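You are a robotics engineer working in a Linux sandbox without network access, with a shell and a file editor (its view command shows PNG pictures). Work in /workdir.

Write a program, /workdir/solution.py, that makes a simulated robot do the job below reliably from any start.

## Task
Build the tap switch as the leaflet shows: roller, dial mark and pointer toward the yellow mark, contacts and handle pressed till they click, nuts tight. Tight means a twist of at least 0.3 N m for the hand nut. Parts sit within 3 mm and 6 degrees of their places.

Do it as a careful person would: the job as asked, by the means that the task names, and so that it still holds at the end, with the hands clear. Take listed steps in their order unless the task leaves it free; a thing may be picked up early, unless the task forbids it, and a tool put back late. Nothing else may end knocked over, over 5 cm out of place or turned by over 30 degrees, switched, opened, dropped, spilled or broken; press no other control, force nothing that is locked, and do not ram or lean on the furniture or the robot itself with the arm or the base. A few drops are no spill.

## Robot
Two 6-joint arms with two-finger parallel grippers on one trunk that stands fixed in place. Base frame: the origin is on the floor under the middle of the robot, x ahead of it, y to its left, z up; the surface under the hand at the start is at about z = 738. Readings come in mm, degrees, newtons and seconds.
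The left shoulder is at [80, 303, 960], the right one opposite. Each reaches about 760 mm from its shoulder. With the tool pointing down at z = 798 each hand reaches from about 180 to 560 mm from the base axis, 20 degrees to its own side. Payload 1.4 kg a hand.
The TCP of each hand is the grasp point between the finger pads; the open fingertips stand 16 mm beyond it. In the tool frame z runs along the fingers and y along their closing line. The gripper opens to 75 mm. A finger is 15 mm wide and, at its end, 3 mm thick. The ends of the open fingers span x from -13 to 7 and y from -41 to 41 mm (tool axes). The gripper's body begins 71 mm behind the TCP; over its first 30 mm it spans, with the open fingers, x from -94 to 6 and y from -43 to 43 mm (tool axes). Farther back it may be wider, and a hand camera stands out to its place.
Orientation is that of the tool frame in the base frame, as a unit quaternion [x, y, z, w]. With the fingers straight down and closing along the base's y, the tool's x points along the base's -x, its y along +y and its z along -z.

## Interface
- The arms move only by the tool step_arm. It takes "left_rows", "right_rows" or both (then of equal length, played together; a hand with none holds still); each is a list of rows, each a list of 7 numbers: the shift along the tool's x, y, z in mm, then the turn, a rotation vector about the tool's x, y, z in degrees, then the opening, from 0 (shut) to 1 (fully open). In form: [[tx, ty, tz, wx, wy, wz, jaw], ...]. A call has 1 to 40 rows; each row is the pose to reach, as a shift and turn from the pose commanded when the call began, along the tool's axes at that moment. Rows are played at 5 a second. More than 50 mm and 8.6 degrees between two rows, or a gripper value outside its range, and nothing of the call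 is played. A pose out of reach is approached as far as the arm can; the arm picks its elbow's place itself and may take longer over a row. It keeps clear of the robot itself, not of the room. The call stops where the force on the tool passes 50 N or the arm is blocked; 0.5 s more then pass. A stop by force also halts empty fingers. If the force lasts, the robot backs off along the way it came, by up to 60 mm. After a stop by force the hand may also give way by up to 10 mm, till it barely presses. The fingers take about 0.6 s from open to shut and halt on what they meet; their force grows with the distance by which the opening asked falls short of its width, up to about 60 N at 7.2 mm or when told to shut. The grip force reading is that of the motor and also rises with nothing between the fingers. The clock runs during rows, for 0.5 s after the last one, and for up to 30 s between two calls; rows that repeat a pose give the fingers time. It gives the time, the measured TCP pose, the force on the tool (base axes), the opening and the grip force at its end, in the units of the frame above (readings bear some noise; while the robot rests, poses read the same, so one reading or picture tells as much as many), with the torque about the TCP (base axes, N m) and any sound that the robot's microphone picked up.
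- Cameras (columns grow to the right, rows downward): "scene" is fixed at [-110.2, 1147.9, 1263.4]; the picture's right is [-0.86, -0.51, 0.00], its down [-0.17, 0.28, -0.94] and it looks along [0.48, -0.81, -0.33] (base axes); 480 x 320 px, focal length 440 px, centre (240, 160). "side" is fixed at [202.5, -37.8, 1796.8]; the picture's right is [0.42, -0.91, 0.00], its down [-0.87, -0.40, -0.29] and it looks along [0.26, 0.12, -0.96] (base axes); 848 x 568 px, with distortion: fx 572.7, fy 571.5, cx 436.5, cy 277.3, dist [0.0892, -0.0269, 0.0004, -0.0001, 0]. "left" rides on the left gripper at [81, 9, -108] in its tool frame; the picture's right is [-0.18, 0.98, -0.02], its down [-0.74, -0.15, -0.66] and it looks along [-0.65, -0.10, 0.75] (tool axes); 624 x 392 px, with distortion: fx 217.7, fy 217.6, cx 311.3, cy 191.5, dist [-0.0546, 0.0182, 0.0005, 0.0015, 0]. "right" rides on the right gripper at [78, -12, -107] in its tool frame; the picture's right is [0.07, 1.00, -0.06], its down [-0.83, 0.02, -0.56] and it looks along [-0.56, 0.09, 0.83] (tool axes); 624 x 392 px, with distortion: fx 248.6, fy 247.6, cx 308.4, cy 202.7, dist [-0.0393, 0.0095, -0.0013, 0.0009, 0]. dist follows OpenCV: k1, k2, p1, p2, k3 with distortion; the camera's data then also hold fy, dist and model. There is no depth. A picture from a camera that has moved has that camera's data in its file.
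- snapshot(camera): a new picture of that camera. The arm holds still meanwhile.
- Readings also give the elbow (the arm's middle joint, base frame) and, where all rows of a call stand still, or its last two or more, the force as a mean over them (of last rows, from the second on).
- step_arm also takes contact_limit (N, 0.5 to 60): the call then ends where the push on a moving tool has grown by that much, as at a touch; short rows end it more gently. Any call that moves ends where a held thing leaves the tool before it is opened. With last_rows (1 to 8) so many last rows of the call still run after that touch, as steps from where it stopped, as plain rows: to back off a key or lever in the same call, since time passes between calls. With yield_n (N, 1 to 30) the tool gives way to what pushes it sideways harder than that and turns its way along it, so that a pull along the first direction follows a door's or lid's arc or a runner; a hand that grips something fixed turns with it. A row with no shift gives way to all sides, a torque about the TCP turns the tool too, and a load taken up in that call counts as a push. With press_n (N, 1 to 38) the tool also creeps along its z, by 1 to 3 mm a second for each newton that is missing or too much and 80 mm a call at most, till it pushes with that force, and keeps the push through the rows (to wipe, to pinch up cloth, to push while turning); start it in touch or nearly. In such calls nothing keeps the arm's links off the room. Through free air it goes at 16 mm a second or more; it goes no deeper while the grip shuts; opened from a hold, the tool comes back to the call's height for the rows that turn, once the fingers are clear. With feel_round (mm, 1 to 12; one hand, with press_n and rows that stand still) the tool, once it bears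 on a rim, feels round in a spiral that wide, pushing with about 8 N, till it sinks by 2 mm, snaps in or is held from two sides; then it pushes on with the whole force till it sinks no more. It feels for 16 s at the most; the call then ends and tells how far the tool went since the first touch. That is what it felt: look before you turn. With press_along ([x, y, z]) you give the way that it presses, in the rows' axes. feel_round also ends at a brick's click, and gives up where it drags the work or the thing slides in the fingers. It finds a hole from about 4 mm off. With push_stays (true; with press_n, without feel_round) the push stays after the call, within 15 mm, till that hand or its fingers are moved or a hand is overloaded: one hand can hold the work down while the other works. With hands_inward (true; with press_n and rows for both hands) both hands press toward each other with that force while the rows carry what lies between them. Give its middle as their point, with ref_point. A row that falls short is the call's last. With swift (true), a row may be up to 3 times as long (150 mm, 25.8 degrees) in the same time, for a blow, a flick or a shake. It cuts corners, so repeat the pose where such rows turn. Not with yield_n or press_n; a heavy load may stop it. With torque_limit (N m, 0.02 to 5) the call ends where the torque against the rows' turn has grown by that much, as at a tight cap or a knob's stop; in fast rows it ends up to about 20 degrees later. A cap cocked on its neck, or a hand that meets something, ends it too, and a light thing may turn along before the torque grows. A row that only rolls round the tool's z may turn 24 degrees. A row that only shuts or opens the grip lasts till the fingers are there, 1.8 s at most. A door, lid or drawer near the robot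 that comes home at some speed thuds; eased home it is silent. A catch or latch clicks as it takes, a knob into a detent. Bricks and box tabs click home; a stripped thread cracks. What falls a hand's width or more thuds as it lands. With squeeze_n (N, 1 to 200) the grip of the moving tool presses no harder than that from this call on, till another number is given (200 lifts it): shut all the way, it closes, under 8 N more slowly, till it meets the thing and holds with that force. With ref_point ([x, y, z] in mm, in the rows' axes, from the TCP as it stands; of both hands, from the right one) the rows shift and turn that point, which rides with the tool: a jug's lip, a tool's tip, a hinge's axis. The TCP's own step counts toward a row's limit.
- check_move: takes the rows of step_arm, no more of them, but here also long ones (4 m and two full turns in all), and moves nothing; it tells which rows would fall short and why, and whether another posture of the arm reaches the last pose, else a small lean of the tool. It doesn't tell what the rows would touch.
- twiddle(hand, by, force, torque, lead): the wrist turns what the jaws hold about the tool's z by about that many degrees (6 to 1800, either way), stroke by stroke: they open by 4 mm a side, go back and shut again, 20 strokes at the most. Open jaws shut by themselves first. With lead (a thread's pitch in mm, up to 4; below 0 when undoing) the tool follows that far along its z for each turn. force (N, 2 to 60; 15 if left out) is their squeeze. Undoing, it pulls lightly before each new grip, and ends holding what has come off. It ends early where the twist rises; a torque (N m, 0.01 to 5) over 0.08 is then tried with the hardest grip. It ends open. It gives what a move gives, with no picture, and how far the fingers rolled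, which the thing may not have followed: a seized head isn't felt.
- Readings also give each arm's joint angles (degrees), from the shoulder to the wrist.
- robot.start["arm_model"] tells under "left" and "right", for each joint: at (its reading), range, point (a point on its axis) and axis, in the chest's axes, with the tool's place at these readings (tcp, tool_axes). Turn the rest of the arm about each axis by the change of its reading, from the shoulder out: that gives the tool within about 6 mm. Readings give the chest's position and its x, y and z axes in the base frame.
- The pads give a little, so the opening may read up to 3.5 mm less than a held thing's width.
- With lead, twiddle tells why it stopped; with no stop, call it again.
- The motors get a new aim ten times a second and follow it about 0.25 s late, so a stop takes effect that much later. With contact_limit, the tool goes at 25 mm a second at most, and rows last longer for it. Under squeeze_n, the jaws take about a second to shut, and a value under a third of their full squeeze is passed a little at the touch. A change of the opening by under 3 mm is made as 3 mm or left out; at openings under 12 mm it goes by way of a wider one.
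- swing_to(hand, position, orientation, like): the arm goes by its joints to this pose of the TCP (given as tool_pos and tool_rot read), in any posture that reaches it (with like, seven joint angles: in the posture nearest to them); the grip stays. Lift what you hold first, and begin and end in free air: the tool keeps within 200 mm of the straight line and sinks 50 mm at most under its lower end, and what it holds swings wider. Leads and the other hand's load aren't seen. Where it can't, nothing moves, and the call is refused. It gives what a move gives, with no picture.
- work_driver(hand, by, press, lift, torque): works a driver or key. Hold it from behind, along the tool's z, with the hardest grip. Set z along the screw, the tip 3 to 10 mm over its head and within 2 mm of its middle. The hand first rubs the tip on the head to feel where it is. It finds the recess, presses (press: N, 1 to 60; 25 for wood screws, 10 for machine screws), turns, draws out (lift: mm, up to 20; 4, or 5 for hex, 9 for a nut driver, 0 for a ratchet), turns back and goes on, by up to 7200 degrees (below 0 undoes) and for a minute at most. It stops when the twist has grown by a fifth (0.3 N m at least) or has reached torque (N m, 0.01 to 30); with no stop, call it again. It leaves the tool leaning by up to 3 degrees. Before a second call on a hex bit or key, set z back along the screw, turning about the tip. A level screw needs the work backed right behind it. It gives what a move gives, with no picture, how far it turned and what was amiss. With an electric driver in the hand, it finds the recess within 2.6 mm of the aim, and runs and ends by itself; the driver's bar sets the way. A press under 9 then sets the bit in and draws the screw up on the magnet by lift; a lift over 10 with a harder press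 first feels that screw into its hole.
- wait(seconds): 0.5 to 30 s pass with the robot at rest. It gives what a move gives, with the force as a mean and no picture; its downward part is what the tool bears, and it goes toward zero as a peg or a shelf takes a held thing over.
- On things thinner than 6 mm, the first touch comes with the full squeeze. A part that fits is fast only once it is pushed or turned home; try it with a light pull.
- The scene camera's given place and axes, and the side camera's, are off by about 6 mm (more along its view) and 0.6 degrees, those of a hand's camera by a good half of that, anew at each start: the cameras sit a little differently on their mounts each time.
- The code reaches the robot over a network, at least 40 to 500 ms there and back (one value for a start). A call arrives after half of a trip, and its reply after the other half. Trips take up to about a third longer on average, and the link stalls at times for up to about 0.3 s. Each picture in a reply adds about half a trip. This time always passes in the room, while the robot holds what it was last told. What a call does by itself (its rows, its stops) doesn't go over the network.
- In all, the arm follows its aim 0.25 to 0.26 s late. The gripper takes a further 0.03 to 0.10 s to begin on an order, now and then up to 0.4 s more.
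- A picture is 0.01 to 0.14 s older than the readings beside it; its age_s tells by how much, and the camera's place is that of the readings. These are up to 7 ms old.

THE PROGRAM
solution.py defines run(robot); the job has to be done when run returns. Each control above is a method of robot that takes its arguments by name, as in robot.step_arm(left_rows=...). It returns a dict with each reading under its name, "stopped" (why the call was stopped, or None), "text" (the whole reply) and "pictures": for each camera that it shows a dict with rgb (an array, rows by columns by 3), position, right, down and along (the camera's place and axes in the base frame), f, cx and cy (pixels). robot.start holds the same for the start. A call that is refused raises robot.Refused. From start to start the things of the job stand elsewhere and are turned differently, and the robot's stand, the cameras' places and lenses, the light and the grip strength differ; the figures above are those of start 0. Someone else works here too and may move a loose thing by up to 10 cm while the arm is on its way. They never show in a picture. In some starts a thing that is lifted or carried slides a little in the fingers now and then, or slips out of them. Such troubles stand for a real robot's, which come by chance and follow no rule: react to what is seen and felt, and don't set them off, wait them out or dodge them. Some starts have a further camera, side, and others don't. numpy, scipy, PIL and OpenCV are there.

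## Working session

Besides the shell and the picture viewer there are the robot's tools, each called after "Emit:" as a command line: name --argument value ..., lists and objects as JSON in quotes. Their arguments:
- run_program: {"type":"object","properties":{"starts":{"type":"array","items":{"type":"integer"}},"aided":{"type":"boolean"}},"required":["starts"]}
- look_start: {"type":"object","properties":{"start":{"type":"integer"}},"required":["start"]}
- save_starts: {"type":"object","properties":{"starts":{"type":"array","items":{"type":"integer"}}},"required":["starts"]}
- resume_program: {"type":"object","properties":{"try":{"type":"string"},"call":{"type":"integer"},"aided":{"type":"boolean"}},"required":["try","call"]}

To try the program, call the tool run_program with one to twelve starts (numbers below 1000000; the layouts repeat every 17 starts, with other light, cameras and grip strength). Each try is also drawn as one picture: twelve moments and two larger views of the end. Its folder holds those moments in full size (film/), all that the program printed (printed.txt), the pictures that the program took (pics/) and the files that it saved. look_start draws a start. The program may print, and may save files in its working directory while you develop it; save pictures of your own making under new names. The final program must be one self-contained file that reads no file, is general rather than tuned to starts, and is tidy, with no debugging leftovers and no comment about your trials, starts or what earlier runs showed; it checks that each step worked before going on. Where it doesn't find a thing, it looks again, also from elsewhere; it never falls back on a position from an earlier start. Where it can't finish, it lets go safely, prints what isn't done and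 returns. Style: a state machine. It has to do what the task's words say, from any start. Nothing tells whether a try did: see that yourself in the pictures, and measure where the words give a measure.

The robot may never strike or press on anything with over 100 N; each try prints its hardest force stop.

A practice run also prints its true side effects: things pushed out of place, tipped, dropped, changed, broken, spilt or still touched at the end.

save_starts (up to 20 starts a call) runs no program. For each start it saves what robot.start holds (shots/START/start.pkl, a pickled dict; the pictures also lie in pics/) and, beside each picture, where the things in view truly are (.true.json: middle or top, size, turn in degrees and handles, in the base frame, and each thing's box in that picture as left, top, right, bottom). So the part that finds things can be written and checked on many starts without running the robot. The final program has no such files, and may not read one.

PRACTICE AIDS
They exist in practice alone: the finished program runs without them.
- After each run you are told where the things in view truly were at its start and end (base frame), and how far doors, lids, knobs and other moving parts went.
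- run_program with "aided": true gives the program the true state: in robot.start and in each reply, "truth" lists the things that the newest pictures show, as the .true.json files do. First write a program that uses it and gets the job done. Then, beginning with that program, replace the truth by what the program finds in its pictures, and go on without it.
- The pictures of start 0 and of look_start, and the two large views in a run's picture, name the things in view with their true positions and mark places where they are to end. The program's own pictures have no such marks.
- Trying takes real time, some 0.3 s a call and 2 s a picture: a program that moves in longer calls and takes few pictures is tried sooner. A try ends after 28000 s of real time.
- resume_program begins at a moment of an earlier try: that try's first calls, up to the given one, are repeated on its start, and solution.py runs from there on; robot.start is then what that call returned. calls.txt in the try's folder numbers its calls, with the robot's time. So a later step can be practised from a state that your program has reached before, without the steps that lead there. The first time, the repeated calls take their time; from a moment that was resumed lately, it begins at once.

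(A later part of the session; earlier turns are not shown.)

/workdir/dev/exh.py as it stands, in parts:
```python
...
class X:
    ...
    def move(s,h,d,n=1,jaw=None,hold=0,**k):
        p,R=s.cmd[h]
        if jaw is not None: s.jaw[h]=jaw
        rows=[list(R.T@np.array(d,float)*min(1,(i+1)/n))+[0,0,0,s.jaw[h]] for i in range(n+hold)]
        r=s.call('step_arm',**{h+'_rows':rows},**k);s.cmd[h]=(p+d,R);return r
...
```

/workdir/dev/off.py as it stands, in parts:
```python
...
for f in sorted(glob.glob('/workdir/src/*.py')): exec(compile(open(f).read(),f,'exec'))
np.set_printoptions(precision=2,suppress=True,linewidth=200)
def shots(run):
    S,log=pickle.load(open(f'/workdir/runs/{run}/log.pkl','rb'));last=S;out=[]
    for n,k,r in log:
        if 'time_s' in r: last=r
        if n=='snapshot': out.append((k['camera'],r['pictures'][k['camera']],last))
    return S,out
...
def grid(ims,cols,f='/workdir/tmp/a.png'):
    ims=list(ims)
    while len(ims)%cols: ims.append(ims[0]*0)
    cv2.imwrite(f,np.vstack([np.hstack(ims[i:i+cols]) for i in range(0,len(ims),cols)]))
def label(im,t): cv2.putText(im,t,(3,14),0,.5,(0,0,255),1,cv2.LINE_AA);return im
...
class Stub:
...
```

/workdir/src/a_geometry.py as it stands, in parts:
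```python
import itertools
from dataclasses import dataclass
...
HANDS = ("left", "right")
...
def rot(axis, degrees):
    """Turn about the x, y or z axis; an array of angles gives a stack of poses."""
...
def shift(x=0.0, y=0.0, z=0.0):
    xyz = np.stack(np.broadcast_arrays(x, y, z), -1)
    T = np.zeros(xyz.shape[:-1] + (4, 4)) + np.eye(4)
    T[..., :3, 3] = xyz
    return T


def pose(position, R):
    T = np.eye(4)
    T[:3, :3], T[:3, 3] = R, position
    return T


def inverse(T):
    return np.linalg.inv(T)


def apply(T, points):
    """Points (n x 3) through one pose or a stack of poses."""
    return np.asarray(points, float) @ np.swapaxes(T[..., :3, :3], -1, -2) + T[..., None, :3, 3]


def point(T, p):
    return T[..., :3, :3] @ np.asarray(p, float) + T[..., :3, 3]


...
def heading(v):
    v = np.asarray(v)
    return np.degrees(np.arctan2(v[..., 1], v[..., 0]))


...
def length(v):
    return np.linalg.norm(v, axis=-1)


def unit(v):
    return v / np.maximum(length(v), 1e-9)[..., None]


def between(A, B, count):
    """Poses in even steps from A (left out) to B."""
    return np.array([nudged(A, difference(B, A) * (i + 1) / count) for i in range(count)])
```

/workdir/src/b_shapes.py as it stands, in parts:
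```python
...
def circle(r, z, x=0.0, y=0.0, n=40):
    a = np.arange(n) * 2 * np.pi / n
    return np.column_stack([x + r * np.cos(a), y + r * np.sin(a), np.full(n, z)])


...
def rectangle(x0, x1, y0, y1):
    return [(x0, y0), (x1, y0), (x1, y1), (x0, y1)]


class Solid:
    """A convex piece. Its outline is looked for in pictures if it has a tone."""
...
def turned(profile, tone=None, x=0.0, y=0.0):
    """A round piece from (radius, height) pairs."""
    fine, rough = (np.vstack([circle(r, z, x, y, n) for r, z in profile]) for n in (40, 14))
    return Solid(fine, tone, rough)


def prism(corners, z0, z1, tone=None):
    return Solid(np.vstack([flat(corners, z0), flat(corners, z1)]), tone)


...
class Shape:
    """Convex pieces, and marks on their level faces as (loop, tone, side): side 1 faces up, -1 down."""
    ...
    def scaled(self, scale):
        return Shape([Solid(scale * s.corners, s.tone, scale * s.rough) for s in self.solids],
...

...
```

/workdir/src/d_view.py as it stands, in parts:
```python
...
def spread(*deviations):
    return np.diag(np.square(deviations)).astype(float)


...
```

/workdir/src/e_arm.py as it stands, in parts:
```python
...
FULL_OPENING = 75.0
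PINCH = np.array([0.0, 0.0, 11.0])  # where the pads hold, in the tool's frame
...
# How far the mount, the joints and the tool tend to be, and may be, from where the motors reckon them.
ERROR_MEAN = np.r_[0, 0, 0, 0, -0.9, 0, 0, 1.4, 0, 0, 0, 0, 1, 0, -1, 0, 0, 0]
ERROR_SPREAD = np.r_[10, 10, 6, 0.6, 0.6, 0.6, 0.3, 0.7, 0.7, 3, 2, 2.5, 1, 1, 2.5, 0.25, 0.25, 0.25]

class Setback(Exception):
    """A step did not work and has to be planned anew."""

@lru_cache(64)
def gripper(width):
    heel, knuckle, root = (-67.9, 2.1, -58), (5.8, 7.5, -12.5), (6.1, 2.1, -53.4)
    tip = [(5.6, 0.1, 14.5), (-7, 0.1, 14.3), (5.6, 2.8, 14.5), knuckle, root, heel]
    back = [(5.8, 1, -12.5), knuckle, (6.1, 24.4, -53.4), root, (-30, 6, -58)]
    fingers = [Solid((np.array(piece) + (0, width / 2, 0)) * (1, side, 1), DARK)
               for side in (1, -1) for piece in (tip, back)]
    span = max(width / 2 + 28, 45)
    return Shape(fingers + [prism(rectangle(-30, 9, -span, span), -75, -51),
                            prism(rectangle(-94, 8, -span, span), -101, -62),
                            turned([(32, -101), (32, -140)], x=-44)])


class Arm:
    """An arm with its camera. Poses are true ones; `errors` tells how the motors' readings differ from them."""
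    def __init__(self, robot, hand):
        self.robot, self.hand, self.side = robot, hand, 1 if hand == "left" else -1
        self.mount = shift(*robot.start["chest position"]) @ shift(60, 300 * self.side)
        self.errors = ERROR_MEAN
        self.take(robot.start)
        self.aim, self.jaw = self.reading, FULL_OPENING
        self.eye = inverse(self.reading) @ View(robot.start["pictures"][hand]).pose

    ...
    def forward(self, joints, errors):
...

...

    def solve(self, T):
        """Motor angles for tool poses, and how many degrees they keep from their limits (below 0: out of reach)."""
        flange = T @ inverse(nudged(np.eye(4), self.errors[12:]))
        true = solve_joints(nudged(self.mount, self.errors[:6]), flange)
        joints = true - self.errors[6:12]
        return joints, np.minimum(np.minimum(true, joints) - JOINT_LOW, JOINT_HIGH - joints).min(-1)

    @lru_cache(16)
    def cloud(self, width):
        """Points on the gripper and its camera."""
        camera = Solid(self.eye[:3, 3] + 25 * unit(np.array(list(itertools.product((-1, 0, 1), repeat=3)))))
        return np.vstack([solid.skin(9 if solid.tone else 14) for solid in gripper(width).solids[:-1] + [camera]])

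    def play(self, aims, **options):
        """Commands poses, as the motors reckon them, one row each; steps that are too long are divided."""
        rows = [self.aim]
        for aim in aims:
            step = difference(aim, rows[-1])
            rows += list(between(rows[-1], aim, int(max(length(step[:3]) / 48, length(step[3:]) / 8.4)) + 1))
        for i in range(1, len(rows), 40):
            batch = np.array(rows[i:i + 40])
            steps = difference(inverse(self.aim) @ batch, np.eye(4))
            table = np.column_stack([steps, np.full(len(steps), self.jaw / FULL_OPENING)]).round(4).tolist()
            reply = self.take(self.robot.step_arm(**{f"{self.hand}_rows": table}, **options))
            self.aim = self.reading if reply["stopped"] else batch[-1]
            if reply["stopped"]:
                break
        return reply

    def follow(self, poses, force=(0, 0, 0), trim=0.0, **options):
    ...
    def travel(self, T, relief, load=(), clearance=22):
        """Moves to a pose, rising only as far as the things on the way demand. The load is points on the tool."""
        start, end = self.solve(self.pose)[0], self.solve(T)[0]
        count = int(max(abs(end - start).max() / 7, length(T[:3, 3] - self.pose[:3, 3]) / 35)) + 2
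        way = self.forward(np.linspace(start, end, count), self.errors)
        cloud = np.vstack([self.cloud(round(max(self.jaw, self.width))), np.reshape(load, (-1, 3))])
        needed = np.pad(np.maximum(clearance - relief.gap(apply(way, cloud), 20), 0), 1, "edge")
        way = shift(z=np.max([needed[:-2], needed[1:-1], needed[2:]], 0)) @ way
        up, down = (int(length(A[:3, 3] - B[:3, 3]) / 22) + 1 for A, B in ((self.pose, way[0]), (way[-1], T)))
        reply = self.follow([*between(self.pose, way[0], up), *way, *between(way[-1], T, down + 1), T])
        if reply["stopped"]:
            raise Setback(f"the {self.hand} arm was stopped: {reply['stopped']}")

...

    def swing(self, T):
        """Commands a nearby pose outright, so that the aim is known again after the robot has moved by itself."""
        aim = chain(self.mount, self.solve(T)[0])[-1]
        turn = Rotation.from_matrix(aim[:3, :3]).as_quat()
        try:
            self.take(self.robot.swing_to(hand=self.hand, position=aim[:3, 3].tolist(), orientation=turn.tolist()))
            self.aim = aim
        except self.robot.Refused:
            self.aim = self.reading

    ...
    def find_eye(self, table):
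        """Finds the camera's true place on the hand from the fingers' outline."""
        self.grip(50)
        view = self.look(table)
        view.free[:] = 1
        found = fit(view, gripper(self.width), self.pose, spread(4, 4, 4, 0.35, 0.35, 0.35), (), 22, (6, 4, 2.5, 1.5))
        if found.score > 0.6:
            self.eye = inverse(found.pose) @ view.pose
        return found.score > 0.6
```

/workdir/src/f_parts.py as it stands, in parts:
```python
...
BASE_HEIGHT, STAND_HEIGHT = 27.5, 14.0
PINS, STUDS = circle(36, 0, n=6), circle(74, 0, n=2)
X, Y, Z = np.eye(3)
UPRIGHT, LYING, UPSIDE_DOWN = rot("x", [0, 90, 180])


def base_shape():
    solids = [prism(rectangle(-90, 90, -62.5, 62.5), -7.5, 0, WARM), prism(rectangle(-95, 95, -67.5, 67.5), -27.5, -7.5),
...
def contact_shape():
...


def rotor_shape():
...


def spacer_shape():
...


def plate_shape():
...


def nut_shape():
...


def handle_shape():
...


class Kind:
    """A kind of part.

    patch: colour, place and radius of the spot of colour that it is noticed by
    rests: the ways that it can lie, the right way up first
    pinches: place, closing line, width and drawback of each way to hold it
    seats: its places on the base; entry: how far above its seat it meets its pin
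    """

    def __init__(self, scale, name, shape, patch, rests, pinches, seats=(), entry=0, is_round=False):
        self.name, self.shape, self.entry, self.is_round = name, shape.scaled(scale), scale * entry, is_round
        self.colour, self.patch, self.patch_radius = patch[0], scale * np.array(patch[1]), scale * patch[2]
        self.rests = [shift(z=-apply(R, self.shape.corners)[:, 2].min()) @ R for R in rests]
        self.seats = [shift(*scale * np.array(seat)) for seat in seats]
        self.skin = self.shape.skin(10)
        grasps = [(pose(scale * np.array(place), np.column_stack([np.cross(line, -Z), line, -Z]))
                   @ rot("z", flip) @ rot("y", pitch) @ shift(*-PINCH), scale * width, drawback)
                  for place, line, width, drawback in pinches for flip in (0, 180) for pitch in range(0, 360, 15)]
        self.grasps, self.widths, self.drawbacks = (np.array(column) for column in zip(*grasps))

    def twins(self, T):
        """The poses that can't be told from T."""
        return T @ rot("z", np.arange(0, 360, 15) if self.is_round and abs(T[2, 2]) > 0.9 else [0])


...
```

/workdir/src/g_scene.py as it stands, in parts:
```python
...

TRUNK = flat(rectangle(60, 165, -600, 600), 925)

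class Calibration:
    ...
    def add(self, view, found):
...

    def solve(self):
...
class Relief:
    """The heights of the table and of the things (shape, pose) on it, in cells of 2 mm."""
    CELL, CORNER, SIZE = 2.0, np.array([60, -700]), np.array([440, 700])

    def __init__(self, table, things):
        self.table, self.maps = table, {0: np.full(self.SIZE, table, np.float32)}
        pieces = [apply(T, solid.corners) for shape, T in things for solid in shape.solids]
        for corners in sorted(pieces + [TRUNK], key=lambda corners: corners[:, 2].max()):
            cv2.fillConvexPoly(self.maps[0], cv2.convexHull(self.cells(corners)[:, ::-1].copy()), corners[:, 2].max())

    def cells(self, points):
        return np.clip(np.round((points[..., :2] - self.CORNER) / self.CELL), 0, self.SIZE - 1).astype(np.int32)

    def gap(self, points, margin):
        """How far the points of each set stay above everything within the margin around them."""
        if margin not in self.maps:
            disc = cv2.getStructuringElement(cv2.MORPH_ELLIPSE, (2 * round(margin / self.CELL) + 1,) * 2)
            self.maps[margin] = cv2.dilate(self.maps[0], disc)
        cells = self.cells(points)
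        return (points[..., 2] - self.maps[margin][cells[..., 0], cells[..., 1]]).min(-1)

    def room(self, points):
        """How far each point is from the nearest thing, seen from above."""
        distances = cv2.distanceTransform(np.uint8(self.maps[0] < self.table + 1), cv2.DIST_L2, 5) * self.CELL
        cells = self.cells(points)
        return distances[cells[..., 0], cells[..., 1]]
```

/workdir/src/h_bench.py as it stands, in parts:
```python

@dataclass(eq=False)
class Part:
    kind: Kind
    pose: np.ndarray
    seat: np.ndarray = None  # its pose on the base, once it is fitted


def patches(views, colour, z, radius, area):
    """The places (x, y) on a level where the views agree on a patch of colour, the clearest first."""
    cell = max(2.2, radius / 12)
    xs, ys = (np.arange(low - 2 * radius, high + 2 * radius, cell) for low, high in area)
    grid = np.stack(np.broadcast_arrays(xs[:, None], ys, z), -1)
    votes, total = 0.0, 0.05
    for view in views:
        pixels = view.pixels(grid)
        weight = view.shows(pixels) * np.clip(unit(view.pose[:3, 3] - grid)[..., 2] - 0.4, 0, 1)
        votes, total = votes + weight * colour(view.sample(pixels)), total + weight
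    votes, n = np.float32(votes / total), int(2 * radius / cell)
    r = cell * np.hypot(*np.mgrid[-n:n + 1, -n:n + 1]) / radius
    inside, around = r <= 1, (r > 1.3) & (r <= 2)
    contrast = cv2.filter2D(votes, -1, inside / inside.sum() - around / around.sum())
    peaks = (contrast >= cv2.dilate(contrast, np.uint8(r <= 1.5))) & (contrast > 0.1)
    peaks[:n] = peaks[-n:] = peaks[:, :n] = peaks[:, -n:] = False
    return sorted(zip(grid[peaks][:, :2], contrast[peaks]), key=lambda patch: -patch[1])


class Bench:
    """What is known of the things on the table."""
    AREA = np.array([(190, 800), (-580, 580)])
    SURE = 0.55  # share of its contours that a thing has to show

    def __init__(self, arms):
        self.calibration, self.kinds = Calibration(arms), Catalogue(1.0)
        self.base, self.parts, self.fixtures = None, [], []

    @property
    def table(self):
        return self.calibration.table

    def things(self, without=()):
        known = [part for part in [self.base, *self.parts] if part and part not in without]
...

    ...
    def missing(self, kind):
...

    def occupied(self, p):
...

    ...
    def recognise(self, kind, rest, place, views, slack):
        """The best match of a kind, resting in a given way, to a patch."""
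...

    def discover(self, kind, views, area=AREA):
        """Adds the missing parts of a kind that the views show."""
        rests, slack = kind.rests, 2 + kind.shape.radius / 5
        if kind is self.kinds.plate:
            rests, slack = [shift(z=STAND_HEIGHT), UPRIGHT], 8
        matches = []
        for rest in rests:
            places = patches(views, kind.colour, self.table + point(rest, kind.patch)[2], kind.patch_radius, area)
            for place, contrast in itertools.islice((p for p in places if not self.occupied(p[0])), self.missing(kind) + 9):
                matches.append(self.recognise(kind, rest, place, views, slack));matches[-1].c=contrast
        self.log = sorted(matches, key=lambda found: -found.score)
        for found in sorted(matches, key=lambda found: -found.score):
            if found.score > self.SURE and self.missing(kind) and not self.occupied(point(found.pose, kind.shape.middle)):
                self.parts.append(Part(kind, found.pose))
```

```bash
cd /workdir && python3 - <<'E'
p='/workdir/src/h_bench.py';s=open(p).read()
a=s.index("    def discover")
s=s[:a]+'''    def matches(self, kind, views, area, slack, count):
        """Merits and poses of what looks like a kind, the best first. Odd rests are tried only if need be."""
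        matches = []
        for i, rest in enumerate(kind.rests):
            places = patches(views, kind.colour, self.table + point(rest, kind.patch)[2], kind.patch_radius, area)
            for place, contrast in itertools.islice((p for p in places if not self.occupied(p[0])), count + 9):
                if sum(merit > 0.95 for merit, _ in matches) < count:
                    found = self.recognise(kind, rest, place, views, slack)
                    matches.append((found.score + 0.4 * min(contrast, 0.7) - 0.1 * (i > 0), found.pose))
            if sum(merit > 0.85 for merit, _ in matches) >= count:
                break
        note(kind.name, [(round(m, 2), T[:3, 3].round(), round(T[2, 2], 1)) for m, T in sorted(matches, key=lambda m: -m[0])[:count + 2]])
        return sorted((match for match in matches if match[0] > 0.68), key=lambda match: -match[0])

    def discover(self, views, area=AREA):
        """Adds the missing parts that the views show."""
        for kind in sorted(self.kinds.order, key=lambda kind: -kind.shape.radius) * 2:
            if self.missing(kind):
                for _, T in self.matches(kind, views, area, 2 + min(kind.shape.radius / 5, 8), self.missing(kind)):
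                    if self.missing(kind) and not self.occupied(point(T, kind.shape.middle)):
                        self.parts.append(Part(kind, T))

    def discover_base(self, views):
        self.base = None
        for _, T in self.matches(self.kinds.base, views, self.AREA, 25, 1)[:1]:
            self.base = Part(self.kinds.base, T)

    def calibrate(self, views):
        """Learns from views of the base where it now stands, and corrects their poses."""
        calibration, earlier = self.calibration, len(self.calibration.sightings)
        calibration.stands.append(np.r_[self.base.pose[:2, 3], heading(self.base.pose[:2, 0])])
        for slide, reaches in (36, (8, 5, 3, 1.5)), (0, (4, 2.5, 1.5)):
            del calibration.sightings[earlier:]
            for view in views:
                found = fit(view, self.kinds.base.shape, calibration.base, spread(20, 20, 20, 4, 4, 4),
                            self.things([self.base]), slide, reaches)
                if found.score > self.SURE and found.share > 0.4:
                    calibration.add(view, found)
            calibration.solve()
            self.kinds.rescale(calibration.scale)
            for view in views:
                view.pose = view.arm.forward(view.joints, view.arm.errors) @ view.rounding @ view.arm.eye
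        self.base.pose = calibration.base
        note("calibrated", len(views), len(calibration.sightings) - earlier, round(calibration.scale * 100, 1), calibration.table, calibration.stands[-1], *[a.errors for a in calibration.arms])
'''
s=s.replace("SURE = 0.55","SURE = 0.5")
open(p,'w').write(s)

p='/workdir/src/f_parts.py';s=open(p).read()
a=s.index("class Kind:")
s=s[:a]+'''@dataclass(eq=False)
class Kind:
    name: str
    model: Shape
    spot: tuple  # colour, place and radius of the patch that it is noticed by
    postures: list  # how it can rest, the usual way first
    pinches: list  # place, closing line, width and drawback of each way to hold it
    places: list = ()  # where it belongs on the base
    lead_in: float = 0.0  # how far above its place it meets its pin
    is_round: bool = False

    def rescale(self, scale):
        self.shape, self.entry = self.model.scaled(scale), scale * self.lead_in
        self.colour, self.patch, self.patch_radius = self.spot[0], scale * np.array(self.spot[1]), scale * self.spot[2]
        self.rests = [shift(z=R[2, 3] - apply(R, self.shape.corners)[:, 2].min()) @ R for R in self.postures]
        self.seats = [shift(*scale * np.array(place)) for place in self.places]
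        self.skin = self.shape.skin(3 + self.shape.radius / 12)
        grasps = [(pose(scale * np.array(place), np.column_stack([np.cross(line, -Z), line, -Z]))
                   @ rot("z", flip) @ rot("y", pitch) @ shift(*-PINCH), scale * width, drawback)
                  for place, line, width, drawback in self.pinches for flip in (0, 180) for pitch in range(0, 360, 15)]
        self.grasps, self.widths, self.drawbacks = (np.array(column) for column in zip(*grasps))

    def twins(self, T):
        """The poses that can't be told from T."""
        return T @ rot("z", TURNS if self.is_round and abs(T[2, 2]) > 0.9 else [0])


class Catalogue:
    def __init__(self):
        lines = circle(1, 0, n=12)[:6]
        self.base = Kind("base", base_shape(), (warm_or_dark, (0, 0, 0), 78), [UPRIGHT],
                         [(stud + 48 * Z, line, 8, 0) for stud in STUDS for line in lines])
        self.contact = Kind("contact", contact_shape(), (warm, (0, 0, 12), 7), [LYING, UPRIGHT, UPSIDE_DOWN],
                            [((0, 0, 16), X, 14, 0), ((0, 0, 8), X, 14, 1.2)], PINS, 13.1, is_round=True)
        self.rotor = Kind("rotor", rotor_shape(), (warm, (0, -16, 14), 14),
                          [UPRIGHT, rot("y", 90) @ rot("z", -10), rot("y", -90) @ rot("z", 10)],
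                          [((0, 0, 44), line, 12, 0) for line in lines], [(0, 0, 0)], 24)
        self.spacer = Kind("spacer", spacer_shape(), (dim, (0, 0, 43), 4.5), [UPRIGHT, LYING],
                           [((0, 0, 30), X, 22, 0)], STUDS, 64.5, is_round=True)
        self.plate = Kind("dial plate", plate_shape(), (warm, (0, -33, 8), 8), [shift(z=STAND_HEIGHT), UPRIGHT],
                          [((x, 0, 4), Y, 36, abs(x) / 50 - 1) for x in (-72, -52, 52, 72)], [(0, 0, 44)], 23)
        self.nut = Kind("hand nut", nut_shape(), (dark, (0, 0, 10), 14), [UPRIGHT, LYING],
                        [((0, 0, 10), X, 28, 0)], STUDS + 52 * Z, 12.5, is_round=True)
        self.handle = Kind("handle", handle_shape(), (dark, (0, 6, 12), 18), [UPRIGHT, *rot("y", [90, -90])],
                           [((0, 0, 12), X, 22, 0), ((0, 1.7, 12), Y, 60, 1.2)], [(0, 0, 56)], 11)
        self.order = [self.contact, self.rotor, self.spacer, self.plate, self.nut, self.handle]
        self.rescale(1.0)

    def rescale(self, scale):
        for kind in [self.base, *self.order]:
            kind.rescale(scale)
'''
s=s.replace("UPRIGHT, LYING, UPSIDE_DOWN = rot(\"x\", [0, 90, 180])\n","UPRIGHT, LYING, UPSIDE_DOWN = rot(\"x\", [0, 90, 180])\nTURNS = np.arange(0, 360, 15)\nSTAND = Shape([prism(rectangle(-36, 36, -45, 45), -STAND_HEIGHT, 0)])  # what the dial plate first lies on\n")
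open(p,'w').write(s)
p='/workdir/src/h_bench.py';s=open(p).read();s=s.replace("Catalogue(1.0)","Catalogue()");open(p,'w').write(s)

p='/workdir/src/g_scene.py';s=open(p).read()
s=s.replace('''    CELL, CORNER, SIZE = 2.0,''','''    HEADROOM = 8.0
    CELL, CORNER, SIZE = 2.0,''').replace('''            cv2.fillConvexPoly(self.maps[0], cv2.convexHull(self.cells(corners)[:, ::-1].copy()), corners[:, 2].max())''','''            outline = cv2.convexHull(self.cells(corners)[:, ::-1].copy())
            cv2.fillConvexPoly(self.maps[0], outline, corners[:, 2].max() + self.HEADROOM)''')
s=s.replace('''    def room(self''','''    def clear(self, points, margin):
        """Whether each set of points keeps the margin from all things; it may graze the table."""
        return self.gap(points, margin) > -3.5

    def room(self''').replace("600), 925)","600), 910)").replace("rectangle(60, 165,","rectangle(60, 160,")
open(p,'w').write(s)

p='/workdir/src/e_arm.py';s=open(p).read()
s=s.replace("ERROR_MEAN = np.r_[0, 0, 0, 0, -0.9, 0, 0, 1.4, 0, 0, 0, 0, 1, 0, -1, 0, 0, 0]","ERROR_MEAN = np.r_[0, 0, 0, 0, -1.1, 0, 0, 1.75, 0, 0, 0, 0, 1.3, 0, -0.3, 0, -0.1, 0]")
s=s.replace("np.r_[10, 10, 6, 0.6, 0.6, 0.6, 0.3, 0.7, 0.7, 3, 2, 2.5, 1, 1, 2.5,","np.r_[6, 6, 4, 0.4, 0.5, 0.5, 0.3, 0.5, 0.6, 3, 2, 2.5, 1, 0.8, 1.5,")
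s=s.replace("-101, -62),","-101, -56),")
a=s.index("    @lru_cache(16)");b=s.index("    def play")
s=s[:a]+'''    @lru_cache(64)
    def cloud(self, width, step=16):
        """Points on the gripper and its camera."""
        camera = Solid(self.eye[:3, 3] + 22 * unit(np.array(list(itertools.product((-1, 0, 1), repeat=3)))))
        solids = gripper(min(width, FULL_OPENING)).solids[:-1] + [camera]
        return np.vstack([solid.skin(step if solid.tone else 1.5 * step) for solid in solids])

'''+s[b:]
s=s.replace('''            self.aim = self.reading if reply["stopped"] else batch[-1]
            if reply["stopped"]:
                break
        return reply
''','''            fell_short = "out of reach" in reply["text"]
            self.adrift = (self.adrift and not reply["stopped"]) or fell_short or "press_n" in options
            self.aim = self.reading if reply["stopped"] or fell_short or "press_n" in options else batch[-1]
            if fell_short:
                raise Setback(f"the {self.hand} arm fell short of its aim")
            if reply["stopped"]:
                break
        return reply
''')
s=s.replace("self.aim, self.jaw = self.reading, FULL_OPENING","self.aim, self.jaw = self.reading, FULL_OPENING\n        self.adrift = True  # the robot's own aim may differ from self.aim")
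s=s.replace('''        start, end = self.solve(self.pose)[0], self.solve(T)[0]
''','''        self.relax()
        start, end = self.solve(self.pose)[0], np.clip(self.solve(T)[0], JOINT_LOW, JOINT_HIGH)
''')
a=s.index("    def swing");b=s.index("    def grip")
s=s[:a]+'''    def relax(self):
        """Commands the present pose outright, so that the aim is known again after the robot has moved by itself."""
        if self.adrift:
            self.aim, turn = self.reading, Rotation.from_matrix(self.reading[:3, :3]).as_quat()
            with contextlib.suppress(self.robot.Refused):
                self.take(self.robot.swing_to(hand=self.hand, position=self.aim[:3, 3].tolist(), orientation=turn.tolist()))
                self.adrift = False

'''+s[b:]
s=s.replace("found.score > 0.6","found.score > 0.5")
open(p,'w').write(s)
p='/workdir/src/a_geometry.py';s=open(p).read();s=s.replace("import itertools","import contextlib\nimport itertools",1);open(p,'w').write(s)
E
cat > src/i_plan.py <<'E'


# ---------------------------------------------------------------- planning

PLAY = 7.0  # room between an open finger and the part
WORK_PLACE = np.array([320.0, 0.0])  # where both hands reach all over the base from straight above


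@dataclass
class Move:
    """A hand takes hold of a part, or hooks behind it, and brings it along a way of poses."""
    cost: float
    arm: Arm = None
    part: Part = None
    grasp: np.ndarray = None  # the tool's pose in the part's frame
    width: float = 0.0
    way: list = ()
    seat: np.ndarray = None  # the pose on the base where the way ends, if it does

    @property
    def tool(self):
        return self.way[0] @ self.grasp


def cheapest(moves):
    return min(moves, key=lambda move: move.cost, default=Move(np.inf))


def effort(arm, tools, openings, relief, step=8, margins=(3, 9)):
    """How awkward each pose of the tool is: infinite if it is out of reach or would touch something."""
    costs = np.full(tools.shape[:-2], np.inf)
    downward = tools[..., 2, 2] < -0.5
    tools, openings = tools[downward], np.broadcast_to(np.round(openings), downward.shape)[downward]
    leeway = np.minimum(arm.solve(tools)[1], arm.solve(shift(z=35) @ tools)[1] + 2)
    prices = np.where(leeway > 2, 1 / np.maximum(leeway, 2) + 0.5 * (1 + tools[:, 2, 2]), np.inf)
    for opening in np.unique(openings):
        chosen = np.flatnonzero((openings == opening) & np.isfinite(prices))
        for some in np.array_split(chosen, 1 + len(chosen) // 150):
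            points = apply(tools[some], arm.cloud(opening, step))
            prices[some] += np.select([~relief.clear(points, margin) for margin in margins], [np.inf, 0.5])
    costs[downward] = prices
    return costs


def eased(tools, most):
    """Tool poses with the gripper's heel raised off the table; the held part leans by that angle, up to the most."""
    excess = np.clip(np.degrees(np.arcsin(np.clip(tools[..., 2, 0], -1, 1))) - 36, 0, most)
    return tools @ shift(*PINCH) @ rot("y", -excess) @ shift(*-PINCH)


class Router:
    """Finds the cheapest chain of moves that fits a part of one kind, setting it down in between where need be.

    A hold is an arm with one of the kind's grasps. For each hold, `onward` is the cost of all that follows."""

    def __init__(self, bench, arms, kind, base_pose, reserved=()):
        self.bench, self.arms, self.kind, self.base_pose, self.reserved = bench, arms, kind, base_pose, reserved
        taken = [part.seat[:3, 3] for part in bench.parts if part.kind is kind and part.seat is not None]
        seats = np.vstack([kind.twins(s) for s in kind.seats if all(length(s[:3, 3] - t) > 10 for t in taken)])
        relief = Relief(bench.table, []) if reserved else bench.relief()
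        costs = self.holds(base_pose @ seats, relief) + np.tile(kind.drawbacks, len(arms))
        costs += 0 * self.holds(shift(z=kind.entry - 20) @ base_pose @ seats, Relief(0, []))
        costs[np.isnan(costs) | np.tile(kind.grasps[:, 2, 2] > -0.99, len(arms))] = np.inf
        self.onward, self.seats = costs.min(0), list(seats[costs.argmin(0)])
        self.goals = base_pose @ seats[costs.argmin(0)]

    def holds(self, poses, relief, lean=0, **options):
        """The cost of each hold at each pose of a part."""
        tools = eased(poses[:, None] @ self.kind.grasps, lean)
        tools[abs(tools[..., 2, 1]) > 0.27] = np.eye(4)  # the jaws have to close about level
        return np.hstack([effort(arm, tools, self.kind.widths + 2 * PLAY, relief, **options) for arm in self.arms])

    def spots(self, relief):
        """The roomiest spot in each field of the table."""
        fields = np.mgrid[240:570:10, -450:450:10].reshape(2, 3, 11, 6, 15).transpose(1, 3, 2, 4, 0).reshape(18, -1, 2)
        room = np.minimum(relief.room(fields), 130) - 0.05 * length(fields - fields.mean(1, keepdims=True))
        return fields[np.arange(18), room.argmax(1)][room.max(1) > 45]

    def add_stopovers(self, rests):
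        """Also considers setting the part down in these rests. While room is reserved, it has to be set down."""
        kind, relief = self.kind, self.bench.relief(extra=self.reserved)
        stops, putting, taking = [], [], []
        for (x, y), rest in itertools.product(self.spots(relief), rests):
            poses = shift(x, y, self.bench.table) @ rot("z", TURNS) @ shift(*-point(rest, kind.shape.middle)[:2]) @ rest
            crowding = np.select([~relief.clear(apply(poses, kind.skin), margin) for margin in (24, 44)], [np.inf, 0.3])
            put, take = (self.holds(poses, relief, lean, step=20, margins=(12, 24)) for lean in (9, 0))
            take = take + np.tile(kind.drawbacks, len(self.arms))
            stops.append(poses)
            putting.append(put + crowding[:, None] + length((x, y) - WORK_PLACE) / 2000)
            taking.append(take if len(kind.twins(rest)) == 1 else np.broadcast_to(take.min(0), take.shape))
        if stops:
            stops, putting, taking = np.vstack(stops), np.vstack(putting), np.vstack(taking)
            onward = self.onward
            for _ in range(4):
                detours = 1 + putting + (taking + onward).min(1, keepdims=True)
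                onward = np.minimum(self.onward, detours.min(0))
            for hold in np.flatnonzero((onward < self.onward) | bool(self.reserved)):
                stop = detours[:, hold].argmin()
                self.onward[hold], self.goals[hold], self.seats[hold] = detours[stop, hold], stops[stop], None

    def first_move(self, part):
        kind, poses = self.kind, self.kind.twins(part.pose)
        costs = self.holds(poses, self.bench.relief([part])) + np.tile(kind.drawbacks, len(self.arms)) + self.onward
        costs += length(self.goals[:, :3, 3] - part.pose[:3, 3]) / 2000
        costs -= np.hstack([(poses[:, None] @ kind.grasps)[..., :3, 0] @ arm.pose[:3, 0] / 20 for arm in self.arms])
        twin, hold = np.unravel_index(costs.argmin(), costs.shape)
        arm, grasp = divmod(hold, len(kind.grasps))
        return Move(costs[twin, hold], self.arms[arm], part, kind.grasps[grasp], kind.widths[grasp],
                    [poses[twin], self.goals[hold]], self.seats[hold])

    def nudge(self, part):
        """A pull with shut fingers that leaves a part better placed: nearer, freer or, for the plate, turned."""
        kind, T, relief, moves = self.kind, part.pose, self.bench.relief([part]), []
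        pulls = [(kind.shape.middle, shift(*step) @ T) for step in circle(60, 0, n=12)]
        if kind is self.bench.kinds.plate:
            pulls = [(70 * end * X, T @ shift(-14 * end) @ rot("z", turn) @ shift(14 * end))
                     for end in (-1, 1) for turn in (-60, 60)]
        for hook, after in pulls:
            start, pull = point(T, hook), point(after, hook) - point(T, hook)
            skin = apply(T, kind.skin) - start
            rim = -(skin @ unit(pull))[abs(np.cross(skin, unit(pull))[:, 2]) < 9].min()
            start[2] = max(start[2] + skin[:, 2].min(), self.bench.table + 8)
            others = Relief(self.bench.table, self.bench.things([part])) if kind is self.bench.kinds.plate else relief
            if not others.clear(apply(between(T, after, 4), kind.skin), 2).all():
                continue
            gain = min((self.holds(kind.twins(after), relief) + self.onward).min(), 8)
            for arm, behind in itertools.product(self.arms, (18, 10, 2, -6)):
                first, last = (start - unit(pull) * (rim + gap) for gap in (behind, min(behind, 6)))
                turns = np.array([rot("z", heading(first - arm.mount[:3, 3])) @ rot("y", -tilt) @ DOWN @ rot("z", roll)
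                                  for tilt in (0, 20, 35, 45, 50, 55) for roll in (-90, 0, 90)]) @ shift(*-PINCH)
                tools = shift(*np.linspace(first, last + pull, 3).T)[:, None] @ turns
                costs = effort(arm, tools, 0, relief).max(0) + gain - behind / 10
                costs += length(start + pull - arm.mount[:3, 3]) / 200
                moves.append(Move(costs.min(), arm, part, np.eye(4), 0, tools[::2, costs.argmin()], after))
        return cheapest(moves)


def trailing(T, hook, track):
    """The poses of the base while a stud is led along a track: it swivels about a point beyond its far end."""
    arm = -2.5 * hook * (1, 1, 0)
    tail, poses = point(T, hook + arm), []
    for p in track:
        tail = p + unit(tail - p) * length(arm)
        poses.append(shift(*p) @ rot("z", heading(tail - p) - heading(arm)) @ shift(*-hook))
    return np.array(poses)


def plan_tow(bench, arms):
    """The best way to tow the base to the work place by a stud, and the parts that lie in it."""
    base, kind, plans = bench.base, bench.kinds.base, []
    half = kind.shape.corners.max(0)[:2]

    def in_the_way(points, way, margin):
        distances = length(np.maximum(abs(apply(inverse(way), points)[..., :2]) - half, 0)).min(1)
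        margins = np.linspace(min(distances[0] - 2, margin), 2 * margin, len(way))
        return (distances < np.clip(margins, 1, 1.5 * margin)).any()

    for side, bow in itertools.product((-1, 1), (0, -60, 60, -120, 120)):
        grasps = kind.grasps[(side * kind.grasps[:, 0, 3] > 0) & (kind.grasps[:, 2, 2] < -0.6) & (kind.grasps[:, 2, 0] < 0.1)]
        hook = point(grasps[0], PINCH)
        start = point(base.pose, hook)
        end, t = np.r_[WORK_PLACE, start[2]], np.linspace(0, 1, 24)[:, None]
        for _ in range(8):
            way = trailing(base.pose, hook, start + t * (end - start) + 2 * t * (1 - t) * bow * np.cross(Z, unit(end - start)))
            miss = WORK_PLACE - way[-1, :2, 3]
            end[:2] += miss
        blocking = [part for part in bench.parts if part.seat is None and in_the_way(apply(part.pose, part.kind.skin), way, 20)]
        cost = sum(part.kind.shape.radius / 20 for part in blocking) + (abs(bow) + length(end - start)) / 300 + length(miss)
        if not any(in_the_way(apply(T, shape.skin(10)), way, 14) for shape, T in bench.fixtures):
            reliefs = [Relief(bench.table, [(Shape([s for s in kind.shape.solids if length((s.middle - hook)[:2]) > 5]), T)])
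                       for T in way[::11]]
            for arm in arms:
                costs = np.max([effort(arm, T @ grasps, 30, relief, 16) for T, relief in zip(way[::11], reliefs)], 0)
                plans.append((Move(cost + costs.min(), arm, base, grasps[costs.argmin()], 8, way), blocking))
    return min(plans, key=lambda plan: plan[0].cost, default=(Move(np.inf), []))
E
cat > dev/note.py <<'E'
def note(*a): pass
E
sed -i 's/^np.set_printoptions/def note(*a): pass\nnp.set_printoptions/' dev/off.py
cat > tmp/p1.py <<'E'
exec(open('/workdir/dev/off.py').read())
L=pickle.load(open('/workdir/tmp/lay.pkl','rb'));S=pickle.load(open('/workdir/shots/0/start.pkl','rb'))
rng=np.random.default_rng(int(sys.argv[1]) if len(sys.argv)>1 else 0)
for k in (map(int,sys.argv[2:]) if len(sys.argv)>2 else range(17)):
    arms=[Arm(Stub(S),h) for h in HANDS];B=Bench(arms);K=B.kinds;s=rng.uniform(.93,1.07);K.rescale(s);t0=time.time()
    N={'fixed contact':K.contact,'pointer handle':K.handle,'rotor':K.rotor,'spacer':K.spacer,'hand nut':K.nut,'dial plate':K.plate,'tap switch base':K.base}
    for t in L[k]:
        if t['name'] not in N: continue
        kd=N[t['name']];r=kd.rests[0];T=shift(*t['centre'][:2],B.table)@rot('z',t['yaw'] if kd is not K.contact else rng.uniform(0,360))@shift(*-point(r,kd.shape.middle)[:2])@r
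        if kd is K.base: B.base=Part(kd,T)
        else: B.parts.append(Part(kd,T))
        if kd is K.plate: B.fixtures.append((STAND,T))
    out=[]
    for step in range(60):
        reserved=[];bp=B.base.pose;loose=[p for p in B.parts if p.seat is None]
        if not loose: break
        if length(bp[:2,3]-WORK_PLACE)>40:
            tow,loose=plan_tow(B,arms)
            if tow.cost==np.inf: out.append('NOTOW');break
            bp=tow.way[-1]
            if not loose: B.base.pose=bp;out.append('TOW%d'%heading(bp[:2,0]));continue
            reserved=[(K.base.shape,T) for T in tow.way[::-3]]
        kd=next(kd for kd in K.order if any(p.kind is kd for p in loose));ps=[p for p in loose if p.kind is kd]
        R=Router(B,arms,kd,bp,reserved);m=cheapest(map(R.first_move,ps))
        if reserved or m.cost>1.2:
            R.add_stopovers([UPRIGHT]+([kd.rests[0]] if kd is K.contact else []));m=cheapest(map(R.first_move,ps))
        nm=kd.name.split()[-1][0]
        if m.cost==np.inf:
            m=cheapest(map(R.nudge,ps))
            if m.cost==np.inf: out.append('STUCK'+nm+str([p.pose[:2,3].round() for p in ps]));break
            m.part.pose=m.seat;out.append('~'+nm);continue
        m.part.pose,m.part.seat=m.way[1],m.seat;out.append(nm.upper() if m.seat is not None else nm)
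    print(k,len(out),' '.join(out),'%.0fs'%(time.time()-t0),flush=True)
E
python3 tmp/p1.py
```

```text
0 17 TOW20 c C c c C c c C c c C ~c c c C STUCKc[array([ 772., -174.])] 10s
1 30 s n h TOW-27 c C c C c C c c C c C ~c ~c c c C R S s S ~p p P N N H 12s
2 26 c n TOW166 c C c C c C c c C c c C ~c c C R S S ~p P N N H 12s
3 26 h TOW-136 c C c C c C c C c c C ~c c C R S s S ~p p P N N H 10s
4 28 r TOW-138 c C c C c C c C c c C ~c c c C R S S ~p p P N n N h H 11s
5 31 s h TOW4 c C c c C c c C c c C c c C ~c ~c c C r R S S ~p p P N N H 14s
6 28 c s n TOW-14 c C c C c C c c C c c C c c C R S S ~p p P N N H 12s
7 27 n TOW3 c C c C c C c c C c c C ~c c c C R s S s S P N N H 11s
8 60 c s TOW-148 c C c C c C c C c c C c c C R S S p P N N ~h ~h ~h ~h ~h ~h ~h ~h ~h ~h ~h ~h ~h ~h ~h ~h ~h ~h ~h ~h ~h ~h ~h ~h ~h ~h ~h ~h ~h ~h ~h ~h ~h ~h ~h ~h 24s
9 25 c c n TOW-30 C C c C c C c c C c c C r R S S P N N h H 9s
10 1 NOTOW 0s
11 26 TOW-38 c C c C c C c C c C c c C r R S s S ~p p P N n N H 9s
12 26 c c TOW-171 C c C c C c C c c C c c C R S S ~p p P N N h H 10s
13 29 r s TOW-148 c C c C c C c c C c c C ~c c c C R S S ~p P N n N h H 11s
14 27 TOW172 c C c C c c C c c C c c C ~c c C R S s S ~p p P N N H 11s
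15 31 c s TOW0 C c C c C c c C c c c C ~c ~c ~c c c C R S S ~p p P N n N H 13s
16 30 c s n TOW-163 c C c C c C c C c c C ~c ~c c c C r R S s S p P N N H 13s/workdir/src/i_plan.py:62: RuntimeWarning: invalid value encountered in multiply
  costs += 0 * self.holds(shift(z=kind.entry - 20) @ base_pose @ seats, Relief(0, []))
```

```bash
cd /workdir && python3 - <<'E'
p='/workdir/src/i_plan.py';s=open(p).read()
s=s.replace('''        costs += 0 * self.holds(shift(z=kind.entry - 20) @ base_pose @ seats, Relief(0, []))
        costs[np.isnan(costs) | np.tile(kind.grasps[:, 2, 2] > -0.99, len(arms))] = np.inf
''','''        costs = np.maximum(costs, self.holds(shift(z=kind.entry) @ base_pose @ seats, relief))
        costs[:, np.tile(kind.grasps[:, 2, 2] > -0.99, len(arms))] = np.inf  # parts are fitted from straight above
''')
s=s.replace("arm.solve(shift(z=35) @ tools)[1] + 2)","arm.solve(shift(z=25) @ tools)[1] + 2)")
a=s.index("    def nudge");b=s.index("def trailing")
s=s[:a]+'''    def nudge(self, part):
        """A pull with shut fingers that leaves a part better placed: nearer, freer or, for the plate, turned."""
        kind, T, table, moves = self.kind, part.pose, self.bench.table, []
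        relief = lane = self.bench.relief([part])
        pulls = [(kind.shape.middle, shift(*step) @ T) for r in (40, 75) for step in circle(r, 0, n=12)]
        if kind is self.bench.kinds.plate:
            lane = Relief(table, self.bench.things([part]))
            pulls = [(70 * end * X, T @ shift(-14 * end) @ rot("z", turn) @ shift(14 * end))
                     for end in (-1, 1) for turn in (-60, -40, 40, 60)]
        for hook, after in pulls:
            if not lane.clear(apply(between(T, after, 4), kind.skin), 2).all():
                continue
            start, pull = point(T, hook), point(after, hook) - point(T, hook)
            skin = apply(T, kind.skin) - start
            rim = -(skin @ unit(pull))[abs(np.cross(skin, unit(pull))[:, 2]) < 9].min()
            start[2] = max(start[2] + skin[:, 2].min(), table + 8)
            afterward = min((self.holds(kind.twins(after), relief) + self.onward).min(), 8)
            for arm, behind in itertools.product(self.arms, (18, 10, 2, -6)):
                track = np.linspace(start - unit(pull) * (rim + behind), start + pull - unit(pull) * (rim + 4), 4)
                turns = rot("y", [[-tilt] for tilt in range(10, 56, 5)]) @ DOWN @ rot("z", [-90, 0, 90]) @ shift(*-PINCH)
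                tools = (shift(*track.T) @ rot("z", heading(track - arm.mount[:3, 3])))[:, None, None] @ turns
                costs = effort(arm, tools, 0, relief, 12)
                roll = costs.min(1).max(0).argmin()
                cost = costs.min(1).max(0)[roll] + afterward - behind / 10 + length(track[-1] - arm.mount[:3, 3]) / 100
                moves.append(Nudge(cost, arm, part, tools[range(4), costs[:, :, roll].argmin(1), roll], after))
        return cheapest(moves)


'''+s[b:]
s=s.replace('''def cheapest(moves):''','''@dataclass
class Nudge:
    """Shut fingers, led through the tool poses, pull a part over the table to about the outcome."""
    cost: float
    arm: Arm
    part: Part
    tools: np.ndarray
    outcome: np.ndarray

    @property
    def tool(self):
        return self.tools[0]


def cheapest(moves):''').replace("A hand takes hold of a part, or hooks behind it, and brings","A hand takes hold of a part and brings")
a=s.index("            for arm in arms:\n                costs = np.max")
s=s[:a]+'''            for arm in arms:
                costs = np.maximum.accumulate([effort(arm, T @ grasps, 30, r, 16) for T, r in zip(way[::11], reliefs)])
                for stage, price in (2, 0), (1, 3):  # all the way, or else half of it
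                    move = Move(cost + price + costs[stage].min(), arm, base, grasps[costs[stage].argmin()], 8)
                    move.way = way[:11 * stage + 1]
                    plans.append((move, way, blocking))
    return min(plans, key=lambda plan: plan[0].cost, default=(Move(np.inf), [], []))
'''
s=s.replace("np.linspace(0, 1, 24)","np.linspace(0, 1, 23)")
open(p,'w').write(s)
p='/workdir/src/f_parts.py';s=open(p).read()
s=s.replace('''        grasps = [(pose(scale * np.array(place), np.column_stack([np.cross(line, -Z), line, -Z]))
                   @ rot("z", flip) @ rot("y", pitch) @ shift(*-PINCH), scale * width, drawback)
                  for place, line, width, drawback in self.pinches for flip in (0, 180) for pitch in range(0, 360, 15)]''','''        grasps = [(shift(*scale * np.array(place)) @ line @ rot("z", flip) @ rot("y", pitch) @ shift(*-PINCH),
                   scale * width, drawback)
                  for place, line, width, drawback in self.pinches for flip in (0, 180) for pitch in TURNS]''')
s=s.replace("X, Y, Z = np.eye(3)\n","X, Y, Z = np.eye(3)\nALONG_X, ALONG_Y, ALONG_Z = rot(\"z\", 90), np.eye(4), rot(\"x\", 90)  # lines along which the jaws close\n")
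s=s.replace("lines = circle(1, 0, n=12)[:6]","lines = rot(\"z\", range(0, 180, 30))").replace("), X, ","), ALONG_X, ").replace("), Y, ","), ALONG_Y, ")
s=s.replace("((0, 0, 8), ALONG_X, 14, 1.2)], PINS","((0, 0, 8), ALONG_X, 14, 1.2), ((0, 0, 12), ALONG_Z, 24, 0.6)],\n                            PINS")
open(p,'w').write(s)
p='/workdir/tmp/p1.py';s=open(p).read()
s=s.replace("tow,loose=","tow,way,loose=").replace("bp=tow.way[-1]","bp=way[-1]").replace("B.base.pose=bp;","B.base.pose=tow.way[-1];").replace("tow.way[::-3]","way[::-3]")
s=s.replace("m.part.pose=m.seat;out.append('~'+nm)","out.append('~'+nm+'%d>%d'%tuple(length((point(T,kd.shape.middle)-m.arm.mount[:3,3])[:2]) for T in(m.part.pose,m.outcome)));m.part.pose=m.outcome").replace("range(60)","range(45)")
open(p,'w').write(s)
E
python3 tmp/p1.py
```

```text
0 16 TOW20 c C c c C c c C c c C c c C STUCKc[array([ 772., -174.])] 10s
1 31 s n h TOW-27 c C c c C c c C c c C c C ~c664>591 c c C R S s S ~p592>584 p P N N H 14s
2 28 c n TOW166 c C c C c c C c c C c c C c c C R S S ~p530>521 p P N N H 13s
3 27 h TOW-136 c C c C c C c c C c c C c c C R S s S ~p654>646 p P N N H 11s
4 28 r TOW-138 c C c C c C c c C c c C c c C R S S ~p634>626 p P N n N h H 11s
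5 30 s h TOW4 c C c c C c c C c c C c c C c c C r R S S ~p604>595 p P N N H 12s
6 28 c s n TOW-14 c C c C c C c c C c c C c c C R S S ~p606>597 p P N N H 11s
7 28 n TOW3 c C c C c c C c c C c c C c c C R s S ~s664>589 s S P N N H 10s
8 27 c s TOW-148 c C c C c C c c C c c C c c C R S S p P N N ~h712>724 STUCKh[array([743., -59.])] 11s
9 27 c c n TOW-30 C c C c C c c C c c C c c C r R S S P N N h H 11s
10 33 c c n TOW178 TOW177 C C c c c C c c C ~c572>500 c c C ~c680>607 c c C r R S S ~p642>634 p P N N h H 15s
11 25 TOW-38 c C c C c C c C c C c c C r R S s S ~p580>571 P N n N H 9s
12 26 c c TOW-171 c C c C c C c C c c C c c C R S S ~p559>550 P N N h H 11s
13 30 r s TOW-148 c C c c C c c C c c C c c C c c C R S S ~p534>525 P N n N h H 12s
14 29 TOW172 c C c c C c c C c c C c c C c c C R S ~s680>605 s S ~p588>580 p P N N H 12s
15 29 c s TOW0 C c C c C c c C c c c C ~c672>597 c c C R S S ~p574>565 p P N n N H 11s
16 30 c s n TOW-163 c C c C c C c c C c c C ~c684>617 c c C r R S s S p P N N H 13s
```

```bash
cd /workdir && cat > tmp/g1.py <<'E'
exec(open('/workdir/dev/off.py').read())
ims=[]
for run in ('004_start0','007_start0','007_start4','006_start0'):
    try: S,out=shots(run)
    except Exception as e: print(run,e);continue
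    seen=set()
    for c,p,r in out:
        if c in HANDS:
            k=(c,round(r[c+'_width']/20))
            if k not in seen and k[1]<2 and len(ims)<2: seen.add(k);ims.append(label(cv2.resize(p['rgb'][::-1,::-1,::-1],(700,440)),str(k)))
im=cv2.imread('shots/0/pics/'+[f for f in os.listdir('shots/0/pics') if 'scene.png' in f][0]);ims.append(cv2.resize(im,(700,440),interpolation=cv2.INTER_CUBIC))
im=cv2.imread('start0/pics/000_side.png')[150:370,0:350];ims.append(cv2.resize(im,(700,440),interpolation=cv2.INTER_CUBIC))
grid(ims,2)
E
python3 tmp/g1.py
```

```text
(no output)
```

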